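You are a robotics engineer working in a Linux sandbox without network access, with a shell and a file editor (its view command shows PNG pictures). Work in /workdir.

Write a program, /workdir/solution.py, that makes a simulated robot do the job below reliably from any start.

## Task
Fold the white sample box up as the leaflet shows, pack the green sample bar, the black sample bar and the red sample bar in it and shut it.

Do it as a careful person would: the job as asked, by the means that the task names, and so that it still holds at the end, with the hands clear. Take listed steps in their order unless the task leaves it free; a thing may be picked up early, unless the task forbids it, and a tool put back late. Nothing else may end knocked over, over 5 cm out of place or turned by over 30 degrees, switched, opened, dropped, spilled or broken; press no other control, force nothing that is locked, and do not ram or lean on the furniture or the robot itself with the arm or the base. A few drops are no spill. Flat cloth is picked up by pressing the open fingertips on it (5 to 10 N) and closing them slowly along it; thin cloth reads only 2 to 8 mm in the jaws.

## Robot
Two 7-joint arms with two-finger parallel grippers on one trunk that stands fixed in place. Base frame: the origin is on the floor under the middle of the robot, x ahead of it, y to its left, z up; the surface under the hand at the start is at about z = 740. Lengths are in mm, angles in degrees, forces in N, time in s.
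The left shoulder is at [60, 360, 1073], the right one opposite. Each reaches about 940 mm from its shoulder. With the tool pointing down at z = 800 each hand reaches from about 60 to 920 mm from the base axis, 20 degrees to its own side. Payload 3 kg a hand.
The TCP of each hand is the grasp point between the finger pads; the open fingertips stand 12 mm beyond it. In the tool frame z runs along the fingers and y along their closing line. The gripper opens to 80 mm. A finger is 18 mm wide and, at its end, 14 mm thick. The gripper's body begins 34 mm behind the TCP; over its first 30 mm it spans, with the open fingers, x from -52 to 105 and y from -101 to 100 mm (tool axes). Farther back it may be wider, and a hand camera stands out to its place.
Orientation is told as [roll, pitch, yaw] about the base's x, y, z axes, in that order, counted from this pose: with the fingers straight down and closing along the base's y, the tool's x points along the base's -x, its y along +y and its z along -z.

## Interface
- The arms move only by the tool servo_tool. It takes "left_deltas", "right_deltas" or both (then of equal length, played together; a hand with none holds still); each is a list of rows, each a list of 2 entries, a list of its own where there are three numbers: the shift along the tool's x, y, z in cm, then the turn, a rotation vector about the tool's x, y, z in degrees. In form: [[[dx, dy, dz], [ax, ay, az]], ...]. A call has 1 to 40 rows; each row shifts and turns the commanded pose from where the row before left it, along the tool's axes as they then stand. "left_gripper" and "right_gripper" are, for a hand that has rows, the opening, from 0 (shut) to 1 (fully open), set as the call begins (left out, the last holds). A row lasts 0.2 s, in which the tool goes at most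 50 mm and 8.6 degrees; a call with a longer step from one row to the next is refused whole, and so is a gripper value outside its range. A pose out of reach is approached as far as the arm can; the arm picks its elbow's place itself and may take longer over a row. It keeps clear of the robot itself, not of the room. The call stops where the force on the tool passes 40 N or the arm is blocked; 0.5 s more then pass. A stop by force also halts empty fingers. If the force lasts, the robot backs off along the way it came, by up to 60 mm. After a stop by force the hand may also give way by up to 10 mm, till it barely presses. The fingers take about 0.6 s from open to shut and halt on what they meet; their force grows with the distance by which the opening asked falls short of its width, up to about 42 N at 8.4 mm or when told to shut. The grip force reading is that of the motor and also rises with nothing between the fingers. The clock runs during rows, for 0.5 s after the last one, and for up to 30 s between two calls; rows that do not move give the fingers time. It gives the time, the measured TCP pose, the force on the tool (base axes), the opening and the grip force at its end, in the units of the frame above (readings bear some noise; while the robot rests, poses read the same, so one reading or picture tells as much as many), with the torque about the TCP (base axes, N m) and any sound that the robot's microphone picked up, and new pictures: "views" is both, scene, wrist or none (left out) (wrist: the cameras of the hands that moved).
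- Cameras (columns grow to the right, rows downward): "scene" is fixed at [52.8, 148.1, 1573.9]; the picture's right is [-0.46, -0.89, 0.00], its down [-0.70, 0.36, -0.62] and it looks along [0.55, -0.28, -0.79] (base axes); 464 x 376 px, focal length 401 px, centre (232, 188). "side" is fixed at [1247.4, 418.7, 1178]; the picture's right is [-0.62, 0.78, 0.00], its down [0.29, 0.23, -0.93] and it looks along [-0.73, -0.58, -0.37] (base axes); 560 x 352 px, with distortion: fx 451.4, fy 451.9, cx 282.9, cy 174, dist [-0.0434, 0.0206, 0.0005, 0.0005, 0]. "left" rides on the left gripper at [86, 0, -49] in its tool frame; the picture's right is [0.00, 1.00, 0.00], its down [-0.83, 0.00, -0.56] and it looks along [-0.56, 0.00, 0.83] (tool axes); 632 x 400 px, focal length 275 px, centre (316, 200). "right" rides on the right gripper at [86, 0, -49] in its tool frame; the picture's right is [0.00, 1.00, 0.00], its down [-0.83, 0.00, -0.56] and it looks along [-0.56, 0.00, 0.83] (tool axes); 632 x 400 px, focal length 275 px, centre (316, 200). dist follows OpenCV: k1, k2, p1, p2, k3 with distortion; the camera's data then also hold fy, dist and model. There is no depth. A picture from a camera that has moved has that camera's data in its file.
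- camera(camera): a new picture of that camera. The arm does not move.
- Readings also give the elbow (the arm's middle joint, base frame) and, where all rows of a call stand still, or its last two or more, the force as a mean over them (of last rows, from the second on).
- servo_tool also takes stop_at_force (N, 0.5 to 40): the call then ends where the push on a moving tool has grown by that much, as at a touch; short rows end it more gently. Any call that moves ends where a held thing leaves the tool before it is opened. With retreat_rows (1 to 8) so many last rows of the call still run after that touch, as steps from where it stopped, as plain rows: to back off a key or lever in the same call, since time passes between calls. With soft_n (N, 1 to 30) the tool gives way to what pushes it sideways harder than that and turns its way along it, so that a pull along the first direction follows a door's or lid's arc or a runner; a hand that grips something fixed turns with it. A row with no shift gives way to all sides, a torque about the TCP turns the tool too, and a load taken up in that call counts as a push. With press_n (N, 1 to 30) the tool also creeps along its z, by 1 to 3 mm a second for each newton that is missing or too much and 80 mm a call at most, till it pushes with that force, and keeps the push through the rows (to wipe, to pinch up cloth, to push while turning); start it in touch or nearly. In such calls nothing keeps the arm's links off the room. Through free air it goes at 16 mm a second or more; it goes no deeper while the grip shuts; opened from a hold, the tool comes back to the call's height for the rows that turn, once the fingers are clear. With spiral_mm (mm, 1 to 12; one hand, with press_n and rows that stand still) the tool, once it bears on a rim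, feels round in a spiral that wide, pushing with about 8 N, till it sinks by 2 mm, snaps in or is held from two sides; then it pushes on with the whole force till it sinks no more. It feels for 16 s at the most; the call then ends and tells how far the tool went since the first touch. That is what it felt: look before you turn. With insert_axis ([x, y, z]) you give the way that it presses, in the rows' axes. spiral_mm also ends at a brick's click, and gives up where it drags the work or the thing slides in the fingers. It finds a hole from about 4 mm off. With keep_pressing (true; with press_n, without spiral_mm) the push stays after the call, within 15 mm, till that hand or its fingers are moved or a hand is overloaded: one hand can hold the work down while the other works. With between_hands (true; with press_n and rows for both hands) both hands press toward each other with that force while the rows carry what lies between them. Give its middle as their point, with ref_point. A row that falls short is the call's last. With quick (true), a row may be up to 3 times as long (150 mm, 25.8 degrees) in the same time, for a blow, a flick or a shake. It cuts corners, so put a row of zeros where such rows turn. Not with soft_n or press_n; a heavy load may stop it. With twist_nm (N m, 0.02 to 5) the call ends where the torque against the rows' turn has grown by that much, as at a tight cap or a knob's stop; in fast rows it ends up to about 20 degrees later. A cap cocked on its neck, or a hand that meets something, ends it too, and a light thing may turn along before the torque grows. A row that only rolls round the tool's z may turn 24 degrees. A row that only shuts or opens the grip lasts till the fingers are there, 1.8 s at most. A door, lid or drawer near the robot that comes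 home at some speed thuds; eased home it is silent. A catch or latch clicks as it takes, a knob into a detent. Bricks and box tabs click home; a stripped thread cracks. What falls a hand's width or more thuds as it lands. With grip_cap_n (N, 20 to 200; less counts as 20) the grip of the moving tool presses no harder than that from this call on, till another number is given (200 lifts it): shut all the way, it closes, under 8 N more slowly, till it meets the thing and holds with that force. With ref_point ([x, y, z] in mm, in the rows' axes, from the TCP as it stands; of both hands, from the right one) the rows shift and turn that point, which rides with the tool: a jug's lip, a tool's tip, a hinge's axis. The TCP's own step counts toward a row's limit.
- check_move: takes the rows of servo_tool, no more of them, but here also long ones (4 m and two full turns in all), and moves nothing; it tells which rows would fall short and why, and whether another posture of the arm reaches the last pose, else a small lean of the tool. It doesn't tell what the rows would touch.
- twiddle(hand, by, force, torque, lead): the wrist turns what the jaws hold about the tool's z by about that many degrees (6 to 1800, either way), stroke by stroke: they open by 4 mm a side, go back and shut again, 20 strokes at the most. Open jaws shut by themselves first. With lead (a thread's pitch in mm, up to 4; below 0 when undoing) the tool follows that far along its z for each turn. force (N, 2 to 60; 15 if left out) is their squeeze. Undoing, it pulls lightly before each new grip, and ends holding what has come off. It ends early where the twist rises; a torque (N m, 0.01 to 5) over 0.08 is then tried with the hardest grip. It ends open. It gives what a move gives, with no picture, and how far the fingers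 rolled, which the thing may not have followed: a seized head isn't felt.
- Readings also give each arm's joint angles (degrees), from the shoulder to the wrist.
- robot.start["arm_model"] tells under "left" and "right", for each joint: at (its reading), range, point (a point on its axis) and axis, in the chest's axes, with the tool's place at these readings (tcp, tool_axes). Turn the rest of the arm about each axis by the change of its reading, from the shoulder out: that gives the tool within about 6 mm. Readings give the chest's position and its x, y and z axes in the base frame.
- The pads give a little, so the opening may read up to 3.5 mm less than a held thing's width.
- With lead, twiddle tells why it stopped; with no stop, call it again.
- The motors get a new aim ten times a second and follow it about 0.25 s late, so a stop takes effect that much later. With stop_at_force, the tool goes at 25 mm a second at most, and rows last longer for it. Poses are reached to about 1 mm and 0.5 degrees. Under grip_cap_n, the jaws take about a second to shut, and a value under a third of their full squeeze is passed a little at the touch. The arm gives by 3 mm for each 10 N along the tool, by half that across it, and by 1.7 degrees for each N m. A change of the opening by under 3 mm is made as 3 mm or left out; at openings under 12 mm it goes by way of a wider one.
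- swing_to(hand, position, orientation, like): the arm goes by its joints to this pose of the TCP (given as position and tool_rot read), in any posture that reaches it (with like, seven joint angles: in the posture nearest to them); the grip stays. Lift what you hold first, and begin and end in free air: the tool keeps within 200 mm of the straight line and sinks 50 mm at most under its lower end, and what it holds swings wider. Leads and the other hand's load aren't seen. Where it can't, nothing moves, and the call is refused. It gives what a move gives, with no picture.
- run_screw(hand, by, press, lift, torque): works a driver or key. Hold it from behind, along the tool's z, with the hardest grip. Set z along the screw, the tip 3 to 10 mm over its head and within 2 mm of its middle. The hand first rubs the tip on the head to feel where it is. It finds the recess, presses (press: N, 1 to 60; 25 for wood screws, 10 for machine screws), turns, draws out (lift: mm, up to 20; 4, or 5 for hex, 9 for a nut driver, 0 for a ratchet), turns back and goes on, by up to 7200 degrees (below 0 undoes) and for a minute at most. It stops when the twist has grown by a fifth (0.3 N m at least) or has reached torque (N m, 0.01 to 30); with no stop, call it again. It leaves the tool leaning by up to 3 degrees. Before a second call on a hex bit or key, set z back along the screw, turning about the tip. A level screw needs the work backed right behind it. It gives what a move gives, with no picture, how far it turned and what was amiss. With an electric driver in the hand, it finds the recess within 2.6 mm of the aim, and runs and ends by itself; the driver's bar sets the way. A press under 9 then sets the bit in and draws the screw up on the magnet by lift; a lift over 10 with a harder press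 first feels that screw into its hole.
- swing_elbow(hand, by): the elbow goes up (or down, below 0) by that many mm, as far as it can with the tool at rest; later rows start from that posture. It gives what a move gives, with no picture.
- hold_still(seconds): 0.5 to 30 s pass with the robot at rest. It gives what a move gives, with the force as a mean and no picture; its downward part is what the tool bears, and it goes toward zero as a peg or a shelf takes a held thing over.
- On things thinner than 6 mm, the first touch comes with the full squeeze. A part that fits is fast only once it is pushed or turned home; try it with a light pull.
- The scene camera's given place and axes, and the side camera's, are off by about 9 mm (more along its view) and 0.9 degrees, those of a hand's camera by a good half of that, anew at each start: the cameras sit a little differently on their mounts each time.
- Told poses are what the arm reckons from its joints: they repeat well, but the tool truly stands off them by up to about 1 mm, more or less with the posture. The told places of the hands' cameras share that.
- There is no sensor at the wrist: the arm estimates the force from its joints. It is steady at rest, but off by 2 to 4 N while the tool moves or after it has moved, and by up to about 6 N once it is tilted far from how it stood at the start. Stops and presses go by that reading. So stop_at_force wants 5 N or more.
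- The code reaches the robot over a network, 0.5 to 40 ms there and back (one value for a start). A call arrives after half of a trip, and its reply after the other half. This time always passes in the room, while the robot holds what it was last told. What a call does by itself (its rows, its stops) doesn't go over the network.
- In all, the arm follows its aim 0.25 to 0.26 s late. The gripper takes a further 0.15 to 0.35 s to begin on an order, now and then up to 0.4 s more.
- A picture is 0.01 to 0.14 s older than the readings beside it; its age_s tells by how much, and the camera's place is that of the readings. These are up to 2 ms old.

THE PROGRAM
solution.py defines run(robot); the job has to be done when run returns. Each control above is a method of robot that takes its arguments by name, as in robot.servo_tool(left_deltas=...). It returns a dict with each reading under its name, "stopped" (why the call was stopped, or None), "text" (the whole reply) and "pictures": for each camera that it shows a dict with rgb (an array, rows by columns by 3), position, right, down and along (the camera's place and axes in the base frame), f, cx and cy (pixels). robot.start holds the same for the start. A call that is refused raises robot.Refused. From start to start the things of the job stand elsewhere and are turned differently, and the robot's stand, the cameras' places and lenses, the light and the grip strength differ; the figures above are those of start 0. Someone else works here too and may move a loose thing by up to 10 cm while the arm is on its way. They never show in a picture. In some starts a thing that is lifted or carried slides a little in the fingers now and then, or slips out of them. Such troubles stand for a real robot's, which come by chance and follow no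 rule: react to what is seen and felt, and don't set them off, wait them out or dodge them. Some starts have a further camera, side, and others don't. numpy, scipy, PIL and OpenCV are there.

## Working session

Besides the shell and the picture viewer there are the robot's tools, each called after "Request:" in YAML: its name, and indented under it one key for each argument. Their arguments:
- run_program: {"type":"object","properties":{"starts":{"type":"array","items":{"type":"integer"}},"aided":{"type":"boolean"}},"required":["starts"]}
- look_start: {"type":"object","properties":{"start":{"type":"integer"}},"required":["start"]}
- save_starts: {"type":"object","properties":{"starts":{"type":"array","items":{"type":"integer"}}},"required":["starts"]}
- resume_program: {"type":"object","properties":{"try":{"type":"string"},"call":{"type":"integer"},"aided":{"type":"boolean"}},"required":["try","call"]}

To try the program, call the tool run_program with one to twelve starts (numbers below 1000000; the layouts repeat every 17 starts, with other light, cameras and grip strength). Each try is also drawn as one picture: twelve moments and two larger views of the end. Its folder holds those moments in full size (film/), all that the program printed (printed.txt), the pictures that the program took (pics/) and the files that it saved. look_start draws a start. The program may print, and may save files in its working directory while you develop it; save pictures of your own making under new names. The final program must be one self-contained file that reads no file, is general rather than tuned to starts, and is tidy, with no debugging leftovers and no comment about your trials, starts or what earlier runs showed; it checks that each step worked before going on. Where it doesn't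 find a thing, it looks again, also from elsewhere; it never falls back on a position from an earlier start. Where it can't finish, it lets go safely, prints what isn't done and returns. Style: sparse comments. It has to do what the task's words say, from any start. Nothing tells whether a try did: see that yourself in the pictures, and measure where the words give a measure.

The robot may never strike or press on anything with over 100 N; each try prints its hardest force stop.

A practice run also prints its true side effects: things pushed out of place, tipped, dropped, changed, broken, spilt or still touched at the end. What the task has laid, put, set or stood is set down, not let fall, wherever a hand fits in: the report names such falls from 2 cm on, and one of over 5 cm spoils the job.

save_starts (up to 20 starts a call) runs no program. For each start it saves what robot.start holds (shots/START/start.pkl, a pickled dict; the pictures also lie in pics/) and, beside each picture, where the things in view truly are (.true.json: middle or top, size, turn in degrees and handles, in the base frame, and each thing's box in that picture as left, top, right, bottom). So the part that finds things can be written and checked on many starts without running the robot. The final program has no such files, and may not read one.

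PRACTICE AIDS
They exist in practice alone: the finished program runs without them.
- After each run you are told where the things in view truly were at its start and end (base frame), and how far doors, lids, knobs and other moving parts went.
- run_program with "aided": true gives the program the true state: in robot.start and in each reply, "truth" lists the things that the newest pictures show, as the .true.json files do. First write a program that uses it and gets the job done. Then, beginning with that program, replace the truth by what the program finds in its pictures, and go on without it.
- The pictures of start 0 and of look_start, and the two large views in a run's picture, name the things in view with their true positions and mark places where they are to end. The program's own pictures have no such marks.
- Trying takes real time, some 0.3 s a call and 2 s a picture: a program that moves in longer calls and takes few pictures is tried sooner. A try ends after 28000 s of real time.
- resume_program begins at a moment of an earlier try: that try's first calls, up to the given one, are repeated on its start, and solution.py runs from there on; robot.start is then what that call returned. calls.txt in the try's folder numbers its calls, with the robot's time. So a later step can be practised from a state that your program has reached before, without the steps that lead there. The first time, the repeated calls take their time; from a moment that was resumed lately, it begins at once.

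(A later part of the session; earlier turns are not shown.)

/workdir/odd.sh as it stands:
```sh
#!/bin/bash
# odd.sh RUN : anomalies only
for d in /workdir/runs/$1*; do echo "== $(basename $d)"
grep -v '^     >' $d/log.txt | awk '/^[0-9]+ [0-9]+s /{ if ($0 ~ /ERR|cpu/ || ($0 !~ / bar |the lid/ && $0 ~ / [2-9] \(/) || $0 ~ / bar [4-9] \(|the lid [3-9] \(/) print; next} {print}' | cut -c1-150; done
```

Request:
run_program:
  starts: [4,11,3,15,1,7]
  aided: true

```text
start 4: the program ran to its end; ended at 1083 s after 492 calls; force stops 0; side effects: none; picture: runs/064_start4/film.png
truly, at the start (base frame, mm): white sample box middle [609.0, -185.0, 741.0], turned 126.0 degrees; green sample bar middle [834.0, -71.0, 749.0], turned -156.0 degrees; white sample box inside top [608.0, -186.0, 743.0], turned 126.0 degrees; black sample bar middle [893.0, -207.0, 749.0], turned 179.0 degrees; red sample bar middle [830.0, -381.0, 749.0], turned 98.0 degrees; white sample box lid flap middle [382.0, -348.0, 741.0], turned to 0.0 degrees (shut 90.0, open 0.0); white sample box left lid wing middle [515.0, -386.0, 741.0], turned to 0.0 degrees (shut 90.0, open 0.0); white sample box lid middle [454.0, -296.0, 741.0], turned to 0.0 degrees (shut 90.0, open 0.0); white sample box right front ear middle [622.0, -30.0, 741.0], turned to -0.0 degrees (shut 90.0, open 0.0); white sample box right side middle [540.0, -89.0, 741.0], turned to 0.0 degrees (shut 90.0, open 0.0); sample box leaflet middle [623.0, -567.0, 873.0], turned -176.0 degrees; white sample box left back ear middle [599.0, -337.0, 741.0], turned to 0.0 degrees (shut 90.0, open 0.0); white sample box right back ear middle [461.0, -146.0, 741.0], turned to 0.0 degrees (shut 90.0, open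 0.0); white sample box back wall middle [529.0, -242.0, 741.0], turned to -0.0 degrees (shut 90.0, open 0.0); white sample box right lid wing middle [388.0, -210.0, 741.0], turned to 0.0 degrees (shut 90.0, open 0.0); white sample box front wall middle [689.0, -127.0, 741.0], turned to -0.0 degrees (shut 90.0, open 0.0)
truly, at the end (base frame, mm): white sample box middle [548.0, -96.0, 741.0], turned 89.0 degrees; green sample bar middle [547.0, -32.0, 752.0], turned -93.0 degrees; white sample box inside top [547.0, -96.0, 743.0], turned 89.0 degrees; black sample bar middle [545.0, -157.0, 752.0], turned -91.0 degrees; red sample bar middle [545.0, -97.0, 752.0], turned 89.0 degrees; white sample box right lid wing middle [548.0, -3.0, 765.0], turned to 87.4 degrees (shut 90.0, open 0.0); white sample box wall top middle [622.0, -98.0, 785.0], turned to 79.6 degrees (shut 90.0, open 0.0); white sample box right side middle [550.0, 1.0, 763.0], turned to 89.5 degrees (shut 90.0, open 0.0); white sample box left lid wing middle [544.0, -189.0, 765.0], turned to 87.4 degrees (shut 90.0, open 0.0); white sample box left side middle [546.0, -193.0, 763.0], turned to 89.5 degrees (shut 90.0, open 0.0); white sample box left front ear middle [620.0, -167.0, 763.0], turned to 89.5 degrees (shut 90.0, open 0.0); white sample box right front ear middle [623.0, -28.0, 763.0], turned to 89.5 degrees (shut 90.0, open 0.0); white sample box lid middle [544.0, -96.0, 781.0], turned to 92.2 degrees (shut 90.0, open 0.0); white sample box inner wall middle [618.0, -98.0, 765.0], turned to 99.3 degrees (shut 90.0, open 0.0); white sample box right back ear middle [477.0, -22.0, 763.0], turned to 92.0 degrees (shut 90.0, open 0.0); white sample box front wall middle [625.0, -98.0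, 763.0], turned to 89.4 degrees (shut 90.0, open 0.0)
truly, parts that move: white sample box lid flap turns from 90 (shut) to 0 (open) degrees: 0 at the start, 0 to 170.4 on the way, 100.2 at the end; white sample box left lid wing turns from 90 (shut) to 0 (open) degrees: 0 at the start, 0 to 94 on the way, 87.4 at the end; white sample box lid turns from 90 (shut) to 0 (open) degrees: 0 at the start, -0.4 to 92.2 on the way, 92.2 at the end; white sample box right front ear turns from 90 (shut) to 0 (open) degrees: -0 at the start, -0 to 142 on the way, 89.5 at the end; white sample box right side turns from 90 (shut) to 0 (open) degrees: 0 at the start, -0.9 to 132.5 on the way, 89.5 at the end; white sample box left back ear turns from 90 (shut) to 0 (open) degrees: 0 at the start, 0 to 158.9 on the way, 92.9 at the end; white sample box right back ear turns from 90 (shut) to 0 (open) degrees: 0 at the start, 0 to 155.7 on the way, 92 at the end; white sample box back wall turns from 90 (shut) to 0 (open) degrees: -0 at the start, -0.6 to 90.7 on the way, 90.6 at the end
DONE 1083

start 11: the program ran to its end; ended at 1008 s after 460 calls; force stops 0; side effects: none; picture: runs/064_start11/film.png
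truly, at the start (base frame, mm): white sample box middle [624.0, -11.0, 741.0], turned 80.0 degrees; green sample bar middle [858.0, 65.0, 749.0], turned 93.0 degrees; white sample box inside top [622.0, -11.0, 743.0], turned 80.0 degrees; black sample bar middle [825.0, -67.0, 749.0], turned -180.0 degrees; red sample bar middle [863.0, -210.0, 749.0], turned -128.0 degrees; sample box leaflet middle [573.0, -371.0, 873.0], turned -170.0 degrees; white sample box right side middle [645.0, 105.0, 741.0], turned to 0.0 degrees (shut 90.0, open 0.0); white sample box right front ear middle [743.0, 87.0, 741.0], turned to -0.0 degrees (shut 90.0, open 0.0); white sample box right back ear middle [548.0, 122.0, 741.0], turned to 0.0 degrees (shut 90.0, open 0.0); white sample box front wall middle [721.0, -28.0, 741.0], turned to -0.0 degrees (shut 90.0, open 0.0); white sample box back wall middle [527.0, 6.0, 741.0], turned to -0.0 degrees (shut 90.0, open 0.0); white sample box right lid wing middle [452.0, 129.0, 741.0], turned to 0.0 degrees (shut 90.0, open 0.0); white sample box wall top middle [745.0, -33.0, 741.0], turned to -0.0 degrees (shut 90.0, open 0.0); white sample box left side middle [603.0, -128.0, 741.0], turned to 0.0 degrees (shut 90.0, open 0.0); white sample box left front ear middle [702.0, -145.0, 741.0], turned to -0.0 degrees (shut 90.0, open 0.0); white sample box inner wall middle [769.0, -37.0, 741.0], turned to 0.0 degrees (shut 90.0, open 0.0)
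truly, at the end (base frame, mm): white sample box middle [551.0, 61.0, 741.0], turned 90.0 degrees; green sample bar middle [548.0, 120.0, 752.0], turned 90.0 degrees; white sample box inside top [550.0, 61.0, 743.0], turned 90.0 degrees; black sample bar middle [547.0, -2.0, 752.0], turned -91.0 degrees; red sample bar middle [549.0, 61.0, 752.0], turned -90.0 degrees; white sample box wall top middle [625.0, 60.0, 785.0], turned to 80.9 degrees (shut 90.0, open 0.0); white sample box right lid wing middle [549.0, 154.0, 765.0], turned to 87.4 degrees (shut 90.0, open 0.0); white sample box left lid wing middle [548.0, -32.0, 765.0], turned to 87.4 degrees (shut 90.0, open 0.0); white sample box right side middle [552.0, 158.0, 763.0], turned to 89.4 degrees (shut 90.0, open 0.0); white sample box left side middle [551.0, -36.0, 763.0], turned to 89.5 degrees (shut 90.0, open 0.0); white sample box right front ear middle [625.0, 130.0, 763.0], turned to 89.5 degrees (shut 90.0, open 0.0); white sample box left front ear middle [624.0, -9.0, 763.0], turned to 89.5 degrees (shut 90.0, open 0.0); white sample box lid middle [547.0, 61.0, 781.0], turned to 92.2 degrees (shut 90.0, open 0.0); white sample box inner wall middle [621.0, 60.0, 764.0], turned to 98.0 degrees (shut 90.0, open 0.0); white sample box front wall middle [628.0, 60.0, 763.0], turned to 89.4 degrees (shut 90.0, open 0.0); white sample box right back ear middle [479.0, 133.0, 763.0], turned to 90.8 degrees (shut 90.0, open 0.0)
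truly, parts that move: white sample box right side turns from 90 (shut) to 0 (open) degrees: 0 at the start, 0 to 135.1 on the way, 89.4 at the end; white sample box right front ear turns from 90 (shut) to 0 (open) degrees: -0 at the start, -1.7 to 139.5 on the way, 89.5 at the end; white sample box right back ear turns from 90 (shut) to 0 (open) degrees: 0 at the start, -1.6 to 155.6 on the way, 90.8 at the end; white sample box front wall turns from 90 (shut) to 0 (open) degrees: -0 at the start, -1.9 to 90.6 on the way, 89.4 at the end; white sample box back wall turns from 90 (shut) to 0 (open) degrees: -0 at the start, -0.7 to 90.6 on the way, 90.5 at the end; white sample box right lid wing turns from 90 (shut) to 0 (open) degrees: 0 at the start, -0.6 to 91.1 on the way, 87.4 at the end; white sample box wall top turns from 90 (shut) to 0 (open) degrees: -0 at the start, -0 to 97.6 on the way, 80.9 at the end; white sample box left side turns from 90 (shut) to 0 (open) degrees: 0 at the start, 0 to 133.5 on the way, 89.5 at the end
DONE 1008

start 3: the program ran to its end; ended at 889 s after 392 calls; force stops 1, the hardest at 40 N; side effects: none; picture: runs/064_start3/film.png
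truly, at the start (base frame, mm): white sample box middle [585.0, -228.0, 741.0], turned 55.0 degrees; green sample bar middle [790.0, -53.0, 749.0], turned -70.0 degrees; white sample box inside top [583.0, -227.0, 743.0], turned 55.0 degrees; black sample bar middle [812.0, -158.0, 749.0], turned 30.0 degrees; red sample bar middle [776.0, -380.0, 749.0], turned 96.0 degrees; sample box leaflet middle [499.0, -542.0, 873.0], turned 178.0 degrees; white sample box left side middle [517.0, -325.0, 741.0], turned to 0.0 degrees (shut 90.0, open 0.0); white sample box left front ear middle [599.0, -382.0, 741.0], turned to -0.0 degrees (shut 90.0, open 0.0); white sample box left back ear middle [437.0, -269.0, 741.0], turned to 0.0 degrees (shut 90.0, open 0.0); white sample box left lid wing middle [364.0, -206.0, 741.0], turned to 0.0 degrees (shut 90.0, open 0.0); white sample box right lid wing middle [487.0, -28.0, 741.0], turned to 0.0 degrees (shut 90.0, open 0.0); white sample box front wall middle [665.0, -284.0, 741.0], turned to -0.0 degrees (shut 90.0, open 0.0); white sample box back wall middle [504.0, -172.0, 741.0], turned to -0.0 degrees (shut 90.0, open 0.0); white sample box wall top middle [686.0, -299.0, 741.0], turned to -0.0 degrees (shut 90.0, open 0.0); white sample box inner wall middle [706.0, -312.0, 741.0], turned to 0.0 degrees (shut 90.0, open 0.0); white sample box right back ear middle [572.0, -76.0, 741.0], turned to 0.0 degrees (shut 90.0, open 0.0)
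truly, at the end (base frame, mm): white sample box middle [547.0, -92.0, 741.0], turned 90.0 degrees; green sample bar middle [544.0, -31.0, 752.0], turned -90.0 degrees; white sample box inside top [545.0, -92.0, 743.0], turned 90.0 degrees; black sample bar middle [544.0, -153.0, 752.0], turned 90.0 degrees; red sample bar middle [545.0, -94.0, 752.0], turned 90.0 degrees; white sample box wall top middle [620.0, -92.0, 785.0], turned to 80.5 degrees (shut 90.0, open 0.0); white sample box right lid wing middle [544.0, 1.0, 765.0], turned to 87.4 degrees (shut 90.0, open 0.0); white sample box right side middle [547.0, 5.0, 763.0], turned to 89.5 degrees (shut 90.0, open 0.0); white sample box left lid wing middle [544.0, -184.0, 765.0], turned to 87.4 degrees (shut 90.0, open 0.0); white sample box left side middle [547.0, -188.0, 763.0], turned to 89.4 degrees (shut 90.0, open 0.0); white sample box lid middle [542.0, -92.0, 781.0], turned to 92.2 degrees (shut 90.0, open 0.0); white sample box inner wall middle [616.0, -92.0, 765.0], turned to 98.4 degrees (shut 90.0, open 0.0); white sample box front wall middle [623.0, -92.0, 763.0], turned to 89.4 degrees (shut 90.0, open 0.0); white sample box right back ear middle [474.0, -19.0, 763.0], turned to 91.7 degrees (shut 90.0, open 0.0); white sample box left back ear middle [474.0, -164.0, 763.0], turned to 91.1 degrees (shut 90.0, open 0.0); white sample box lid flap middle [609.0, -92.0, 761.0], turned to 100.1 degrees (shut 90.0, open 0.0)
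truly, parts that move: white sample box left side turns from 90 (shut) to 0 (open) degrees: 0 at the start, 0 to 134 on the way, 89.4 at the end; white sample box left front ear turns from 90 (shut) to 0 (open) degrees: -0 at the start, -0 to 138.8 on the way, 89.5 at the end; white sample box left back ear turns from 90 (shut) to 0 (open) degrees: 0 at the start, 0 to 155.8 on the way, 91.1 at the end; white sample box left lid wing turns from 90 (shut) to 0 (open) degrees: 0 at the start, 0 to 91.6 on the way, 87.4 at the end; white sample box right lid wing turns from 90 (shut) to 0 (open) degrees: 0 at the start, -0.7 to 90.6 on the way, 87.4 at the end; white sample box front wall turns from 90 (shut) to 0 (open) degrees: -0 at the start, -1.5 to 91.8 on the way, 89.4 at the end; white sample box back wall turns from 90 (shut) to 0 (open) degrees: -0 at the start, -0.5 to 90.7 on the way, 90.5 at the end; white sample box wall top turns from 90 (shut) to 0 (open) degrees: -0 at the start, -0 to 96.7 on the way, 80.5 at the end
DONE 889

start 15: the program ran to its end; ended at 1111 s after 484 calls; force stops 1, the hardest at 40 N; side effects: none; picture: runs/064_start15/film.png
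truly, at the start (base frame, mm): white sample box middle [530.0, -104.0, 741.0], turned 55.0 degrees; green sample bar middle [810.0, 39.0, 749.0], turned 118.0 degrees; white sample box inside top [529.0, -103.0, 743.0], turned 55.0 degrees; black sample bar middle [827.0, -74.0, 749.0], turned 168.0 degrees; red sample bar middle [796.0, -228.0, 749.0], turned -15.0 degrees; white sample box left side middle [462.0, -201.0, 741.0], turned to 0.0 degrees (shut 90.0, open 0.0); white sample box left front ear middle [544.0, -258.0, 741.0], turned to -0.0 degrees (shut 90.0, open 0.0); sample box leaflet middle [639.0, -397.0, 873.0], turned 180.0 degrees; white sample box right back ear middle [519.0, 48.0, 741.0], turned to 0.0 degrees (shut 90.0, open 0.0); white sample box left back ear middle [383.0, -144.0, 741.0], turned to 0.0 degrees (shut 90.0, open 0.0); white sample box right lid wing middle [434.0, 96.0, 741.0], turned to 0.0 degrees (shut 90.0, open 0.0); white sample box right side middle [598.0, -8.0, 741.0], turned to 0.0 degrees (shut 90.0, open 0.0); white sample box front wall middle [611.0, -161.0, 741.0], turned to -0.0 degrees (shut 90.0, open 0.0); white sample box wall top middle [631.0, -175.0, 741.0], turned to -0.0 degrees (shut 90.0, open 0.0); white sample box inner wall middle [651.0, -189.0, 741.0], turned to 0.0 degrees (shut 90.0, open 0.0); white sample box back wall middle [450.0, -47.0, 741.0], turned to -0.0 degrees (shut 90.0, open 0.0)
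truly, at the end (base frame, mm): white sample box middle [549.0, 3.0, 741.0], turned 89.0 degrees; green sample bar middle [547.0, 66.0, 752.0], turned 91.0 degrees; white sample box inside top [547.0, 3.0, 743.0], turned 89.0 degrees; red sample bar middle [546.0, 4.0, 752.0], turned 90.0 degrees; white sample box wall top middle [623.0, 2.0, 785.0], turned to 80.5 degrees (shut 90.0, open 0.0); white sample box right lid wing middle [548.0, 96.0, 765.0], turned to 87.4 degrees (shut 90.0, open 0.0); white sample box left lid wing middle [546.0, -89.0, 765.0], turned to 87.4 degrees (shut 90.0, open 0.0); white sample box right side middle [550.0, 100.0, 763.0], turned to 89.4 degrees (shut 90.0, open 0.0); white sample box left side middle [548.0, -93.0, 763.0], turned to 89.4 degrees (shut 90.0, open 0.0); white sample box right front ear middle [623.0, 72.0, 763.0], turned to 89.5 degrees (shut 90.0, open 0.0); white sample box lid middle [545.0, 3.0, 781.0], turned to 92.2 degrees (shut 90.0, open 0.0); white sample box inner wall middle [619.0, 2.0, 765.0], turned to 98.4 degrees (shut 90.0, open 0.0); white sample box front wall middle [626.0, 2.0, 763.0], turned to 89.4 degrees (shut 90.0, open 0.0); white sample box right back ear middle [477.0, 76.0, 763.0], turned to 90.8 degrees (shut 90.0, open 0.0); white sample box lid flap middle [612.0, 3.0, 761.0], turned to 99.4 degrees (shut 90.0, open 0.0); white sample box left back ear middle [476.0, -68.0, 763.0], turned to 91.0 degrees (shut 90.0, open 0.0)
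truly, parts that move: white sample box left side turns from 90 (shut) to 0 (open) degrees: 0 at the start, 0 to 133.3 on the way, 89.4 at the end; white sample box left front ear turns from 90 (shut) to 0 (open) degrees: -0 at the start, -0 to 139.6 on the way, 89.5 at the end; white sample box right back ear turns from 90 (shut) to 0 (open) degrees: 0 at the start, -0.3 to 156.2 on the way, 90.8 at the end; white sample box left back ear turns from 90 (shut) to 0 (open) degrees: 0 at the start, 0 to 156.3 on the way, 91 at the end; white sample box right lid wing turns from 90 (shut) to 0 (open) degrees: 0 at the start, -0.7 to 99.6 on the way, 87.4 at the end; white sample box right side turns from 90 (shut) to 0 (open) degrees: 0 at the start, -0.1 to 134.3 on the way, 89.4 at the end; white sample box front wall turns from 90 (shut) to 0 (open) degrees: -0 at the start, -0.5 to 92.4 on the way, 89.4 at the end; white sample box wall top turns from 90 (shut) to 0 (open) degrees: -0 at the start, -0 to 97.6 on the way, 80.5 at the end
DONE 1111

start 1: the program ran to its end; ended at 952 s after 423 calls; force stops 0; side effects: none; picture: runs/064_start1/film.png
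truly, at the start (base frame, mm): white sample box middle [611.0, -184.0, 741.0], turned 89.0 degrees; green sample bar middle [806.0, -3.0, 749.0], turned 75.0 degrees; white sample box inside top [609.0, -184.0, 743.0], turned 89.0 degrees; black sample bar middle [852.0, -123.0, 749.0], turned -3.0 degrees; red sample bar middle [846.0, -342.0, 749.0], turned 179.0 degrees; sample box leaflet middle [564.0, -428.0, 873.0], turned 173.0 degrees; white sample box left back ear middle [511.0, -300.0, 741.0], turned to 0.0 degrees (shut 90.0, open 0.0); white sample box left lid wing middle [415.0, -288.0, 741.0], turned to 0.0 degrees (shut 90.0, open 0.0); white sample box right side middle [613.0, -66.0, 741.0], turned to 0.0 degrees (shut 90.0, open 0.0); white sample box right back ear middle [516.0, -64.0, 741.0], turned to 0.0 degrees (shut 90.0, open 0.0); white sample box left side middle [609.0, -302.0, 741.0], turned to 0.0 degrees (shut 90.0, open 0.0); white sample box right front ear middle [714.0, -68.0, 741.0], turned to -0.0 degrees (shut 90.0, open 0.0); white sample box back wall middle [513.0, -182.0, 741.0], turned to -0.0 degrees (shut 90.0, open 0.0); white sample box lid middle [420.0, -180.0, 741.0], turned to 0.0 degrees (shut 90.0, open 0.0); white sample box right lid wing middle [419.0, -72.0, 741.0], turned to 0.0 degrees (shut 90.0, open 0.0); white sample box lid flap middle [331.0, -178.0, 741.0], turned to 0.0 degrees (shut 90.0, open 0.0)
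truly, at the end (base frame, mm): white sample box middle [553.0, -42.0, 741.0], turned 90.0 degrees; green sample bar middle [551.0, 21.0, 752.0], turned 90.0 degrees; white sample box inside top [551.0, -42.0, 743.0], turned 90.0 degrees; black sample bar middle [549.0, -101.0, 752.0], turned 90.0 degrees; red sample bar middle [551.0, -40.0, 752.0], turned -90.0 degrees; white sample box right lid wing middle [551.0, 51.0, 765.0], turned to 87.4 degrees (shut 90.0, open 0.0); white sample box wall top middle [626.0, -42.0, 785.0], turned to 80.6 degrees (shut 90.0, open 0.0); white sample box right side middle [553.0, 55.0, 763.0], turned to 89.3 degrees (shut 90.0, open 0.0); white sample box left lid wing middle [550.0, -134.0, 765.0], turned to 87.4 degrees (shut 90.0, open 0.0); white sample box right front ear middle [627.0, 27.0, 763.0], turned to 89.5 degrees (shut 90.0, open 0.0); white sample box left side middle [552.0, -139.0, 763.0], turned to 89.3 degrees (shut 90.0, open 0.0); white sample box left front ear middle [626.0, -112.0, 763.0], turned to 89.5 degrees (shut 90.0, open 0.0); white sample box lid middle [548.0, -42.0, 782.0], turned to 91.7 degrees (shut 90.0, open 0.0); white sample box inner wall middle [623.0, -42.0, 765.0], turned to 98.3 degrees (shut 90.0, open 0.0); white sample box front wall middle [630.0, -42.0, 763.0], turned to 89.4 degrees (shut 90.0, open 0.0); white sample box lid flap middle [616.0, -42.0, 762.0], turned to 100.5 degrees (shut 90.0, open 0.0)
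truly, parts that move: white sample box left back ear turns from 90 (shut) to 0 (open) degrees: 0 at the start, -1.4 to 152.8 on the way, 89.9 at the end; white sample box left lid wing turns from 90 (shut) to 0 (open) degrees: 0 at the start, 0 to 96.3 on the way, 87.4 at the end; white sample box right side turns from 90 (shut) to 0 (open) degrees: 0 at the start, -0.2 to 134.7 on the way, 89.3 at the end; white sample box right back ear turns from 90 (shut) to 0 (open) degrees: 0 at the start, -1 to 155.4 on the way, 90.6 at the end; white sample box left side turns from 90 (shut) to 0 (open) degrees: 0 at the start, 0 to 135 on the way, 89.3 at the end; white sample box right front ear turns from 90 (shut) to 0 (open) degrees: -0 at the start, -1 to 143.2 on the way, 89.5 at the end; white sample box back wall turns from 90 (shut) to 0 (open) degrees: -0 at the start, -1.2 to 90.6 on the way, 90.4 at the end; white sample box lid turns from 90 (shut) to 0 (open) degrees: 0 at the start, -0.1 to 91.8 on the way, 91.7 at the end
DONE 952

start 7: the program ran to its end; ended at 952 s after 441 calls; force stops 0; side effects: none; picture: runs/064_start7/film.png
truly, at the start (base frame, mm): white sample box middle [616.0, -84.0, 742.0], turned 77.0 degrees; green sample bar middle [857.0, 57.0, 749.0], turned 177.0 degrees; white sample box inside top [615.0, -84.0, 743.0], turned 77.0 degrees; black sample bar middle [883.0, -52.0, 749.0], turned 169.0 degrees; red sample bar middle [895.0, -209.0, 749.0], turned -14.0 degrees; white sample box left lid wing middle [403.0, -147.0, 742.0], turned to 0.0 degrees (shut 90.0, open 0.0); white sample box left back ear middle [495.0, -178.0, 741.0], turned to 0.0 degrees (shut 90.0, open 0.0); sample box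 leaflet middle [622.0, -346.0, 873.0], turned -173.0 degrees; white sample box left side middle [590.0, -199.0, 742.0], turned to 0.0 degrees (shut 90.0, open 0.0); white sample box lid middle [430.0, -42.0, 742.0], turned to 0.0 degrees (shut 90.0, open 0.0); white sample box back wall middle [520.0, -63.0, 741.0], turned to 0.0 degrees (shut 90.0, open 0.0); white sample box lid flap middle [343.0, -23.0, 742.0], turned to 0.0 degrees (shut 90.0, open 0.0); white sample box left front ear middle [688.0, -221.0, 742.0], turned to -0.0 degrees (shut 90.0, open 0.0); white sample box right back ear middle [547.0, 52.0, 741.0], turned to 0.0 degrees (shut 90.0, open 0.0); white sample box right side middle [642.0, 31.0, 742.0], turned to 0.0 degrees (shut 90.0, open 0.0); white sample box right lid wing middle [451.0, 64.0, 742.0], turned to 0.0 degrees (shut 90.0, open 0.0)
truly, at the end (base frame, mm): white sample box middle [547.0, 54.0, 741.0], turned 91.0 degrees; green sample bar middle [541.0, 97.0, 752.0], turned 91.0 degrees; white sample box inside top [545.0, 54.0, 743.0], turned 91.0 degrees; black sample bar middle [883.0, -52.0, 749.0], turned 169.0 degrees; red sample bar middle [895.0, -209.0, 749.0], turned -14.0 degrees; white sample box left lid wing middle [387.0, -51.0, 823.0], turned to 43.4 degrees (shut 90.0, open 0.0); white sample box right lid wing middle [385.0, 156.0, 824.0], turned to 46.5 degrees (shut 90.0, open 0.0); white sample box lid flap middle [338.0, 52.0, 869.0], turned to 99.6 degrees (shut 90.0, open 0.0); white sample box left side middle [548.0, -43.0, 763.0], turned to 88.7 degrees (shut 90.0, open 0.0); white sample box right side middle [546.0, 151.0, 763.0], turned to 88.7 degrees (shut 90.0, open 0.0); white sample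 box left back ear middle [475.0, -19.0, 763.0], turned to 90.5 degrees (shut 90.0, open 0.0); white sample box right back ear middle [474.0, 126.0, 763.0], turned to 92.6 degrees (shut 90.0, open 0.0); white sample box lid middle [381.0, 53.0, 813.0], turned to -0.1 degrees (shut 90.0, open 0.0); white sample box right front ear middle [620.0, 125.0, 764.0], turned to 89.5 degrees (shut 90.0, open 0.0); white sample box left front ear middle [621.0, -15.0, 764.0], turned to 89.5 degrees (shut 90.0, open 0.0); white sample box wall top middle [621.0, 55.0, 785.0], turned to 80.9 degrees (shut 90.0, open 0.0)
truly, parts that move: white sample box left lid wing turns from 90 (shut) to 0 (open) degrees: 0 at the start, 0 to 89.7 on the way, 43.4 at the end; white sample box left back ear turns from 90 (shut) to 0 (open) degrees: 0 at the start, 0 to 154.6 on the way, 90.5 at the end; white sample box left side turns from 90 (shut) to 0 (open) degrees: 0 at the start, 0 to 133.4 on the way, 88.7 at the end; white sample box lid turns from 90 (shut) to 0 (open) degrees: 0 at the start, -0.2 to 9.3 on the way, -0.1 at the end; white sample box back wall turns from 90 (shut) to 0 (open) degrees: 0 at the start, -0.7 to 38.9 on the way, 38.6 at the end; white sample box lid flap turns from 90 (shut) to 0 (open) degrees: 0 at the start, 0 to 169.4 on the way, 99.6 at the end; white sample box left front ear turns from 90 (shut) to 0 (open) degrees: -0 at the start, -0 to 138.7 on the way, 89.5 at the end; white sample box right back ear turns from 90 (shut) to 0 (open) degrees: 0 at the start, -0.9 to 158.2 on the way, 92.6 at the end
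NOT DONE packing the black bar it did not work after several tries
```

```bash
cd /workdir && ./odd.sh 064 | grep -v "held thing left" | grep -vE "the lid [12] .*ERR (lf|w)"
```

```text
== 064_start1
DONE 952
== 064_start11
packing the red bar: the bar has moved
416 913s the red bar 4 (547,60,0)   
429 940s the red bar 5 (547,60,0)   
DONE 1008
== 064_start15
   ! 142 stopped in row 2 (right hand): the force on the tool passed its limit 
      left [681.  26. 752.] [ 30.  53.  -2.  86.   2.  41. -64.] [1. 0. 0.] [-0.  2.  2.]
      right [456.  -0. 759.] [ 39.  33.  -4. 127. -81.   6.  68.] [ 0. -1.  7.] [-4. -0. -1.]
rolling over the front wall: stopped in row 2 (right hand): the force on the tool passed its limit at 40 N (the readings are from after the stop); the
154 361s the front wall 1 (500,7,-0)   cpu30
201 477s the front wall 2 (501,7,-1) fw=89 wt=80 iw=99 s+=89 fe+=90 s-=89 fe-=90  
312 726s up a wing 2 (578,8,2) w+=50  
368 871s the back wall 2 (544,6,-0) bw=44  
374 886s the back wall 2 (544,6,-0)   
DONE 1111
== 064_start3
75 156s up a side 1 (505,-101,-2) s-=78 ERR s+-10 
   ! 333 stopped in row 1 (right hand): the force on the tool passed its limit 
      left [ 513.  157. 1082.] [ 20.  -9.   4. 127.   0.  62. -67.] [-0.  0. -0.] [-0. -2. -0.]
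      right [ 540. -131.  760.] [   1.   34.   21.  127.  -30.   23. -134.] [-1.  0. -1.] [-0. -2. -1.]
DONE 889
== 064_start4
packing the black bar: no bar under the finger
396 887s the black bar 4 (543,-94,0)   
411 909s the black bar 5 (543,-94,0)   
417 925s the black bar 6 (543,-94,0)   
431 953s the black bar 7 (543,-94,0)   
DONE 1083
== 064_start7
   bar error 351 black None [883.0, -52.0, 749.0] 0
packing the black bar: the bar is no longer there
   bar error 369 black None [883.0, -52.0, 749.0] 0
packing the black bar: the bar is no longer there
384 846s the black bar 4 (547,54,1)   
   bar error 387 black None [883.0, -52.0, 749.0] 0
packing the black bar: the bar is no longer there
396 865s the black bar 5 (547,54,1)   
402 879s the black bar 6 (547,54,1)   
   bar error 405 black None [883.0, -52.0, 749.0] 0
packing the black bar: the bar is no longer there
414 899s the black bar 7 (547,54,1)   
421 913s the black bar 8 (547,54,1)   
   bar error 424 black None [883.0, -52.0, 749.0] 0
packing the black bar: the bar is no longer there
433 932s the black bar 9 (547,54,1)   
NOT DONE packing the black bar it did not work after several tries
```

```bash
cd /workdir && ls && wc -l src/*.py
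```

```text
arm.py
dev37.py
dry.py
dry2.py
e.py
edges.json
edges.py
geo.py
jl.sh
last.sh
lg.sh
lib.py
lk.py
mk.py
odd.sh
pics
runs
s1.py
sh.py
shots
solution.py
src
src_bak53
src_bak63
start0
t1.py
t2.py
t3.py
t4.py
t5.py
t6.py
t7.py
t8.py
t9.py
tools.py
v
vt.py
   240 src/a_base.py
   521 src/b_eyes.py
   705 src/c_job.py
   326 src/old_b_eyes.py
     4 src/x_reach.py
     9 src/x_rock.py
    29 src/x_stiff.py
   126 src/z_dev.py
    11 src/z_survey.py
  1971 total
```

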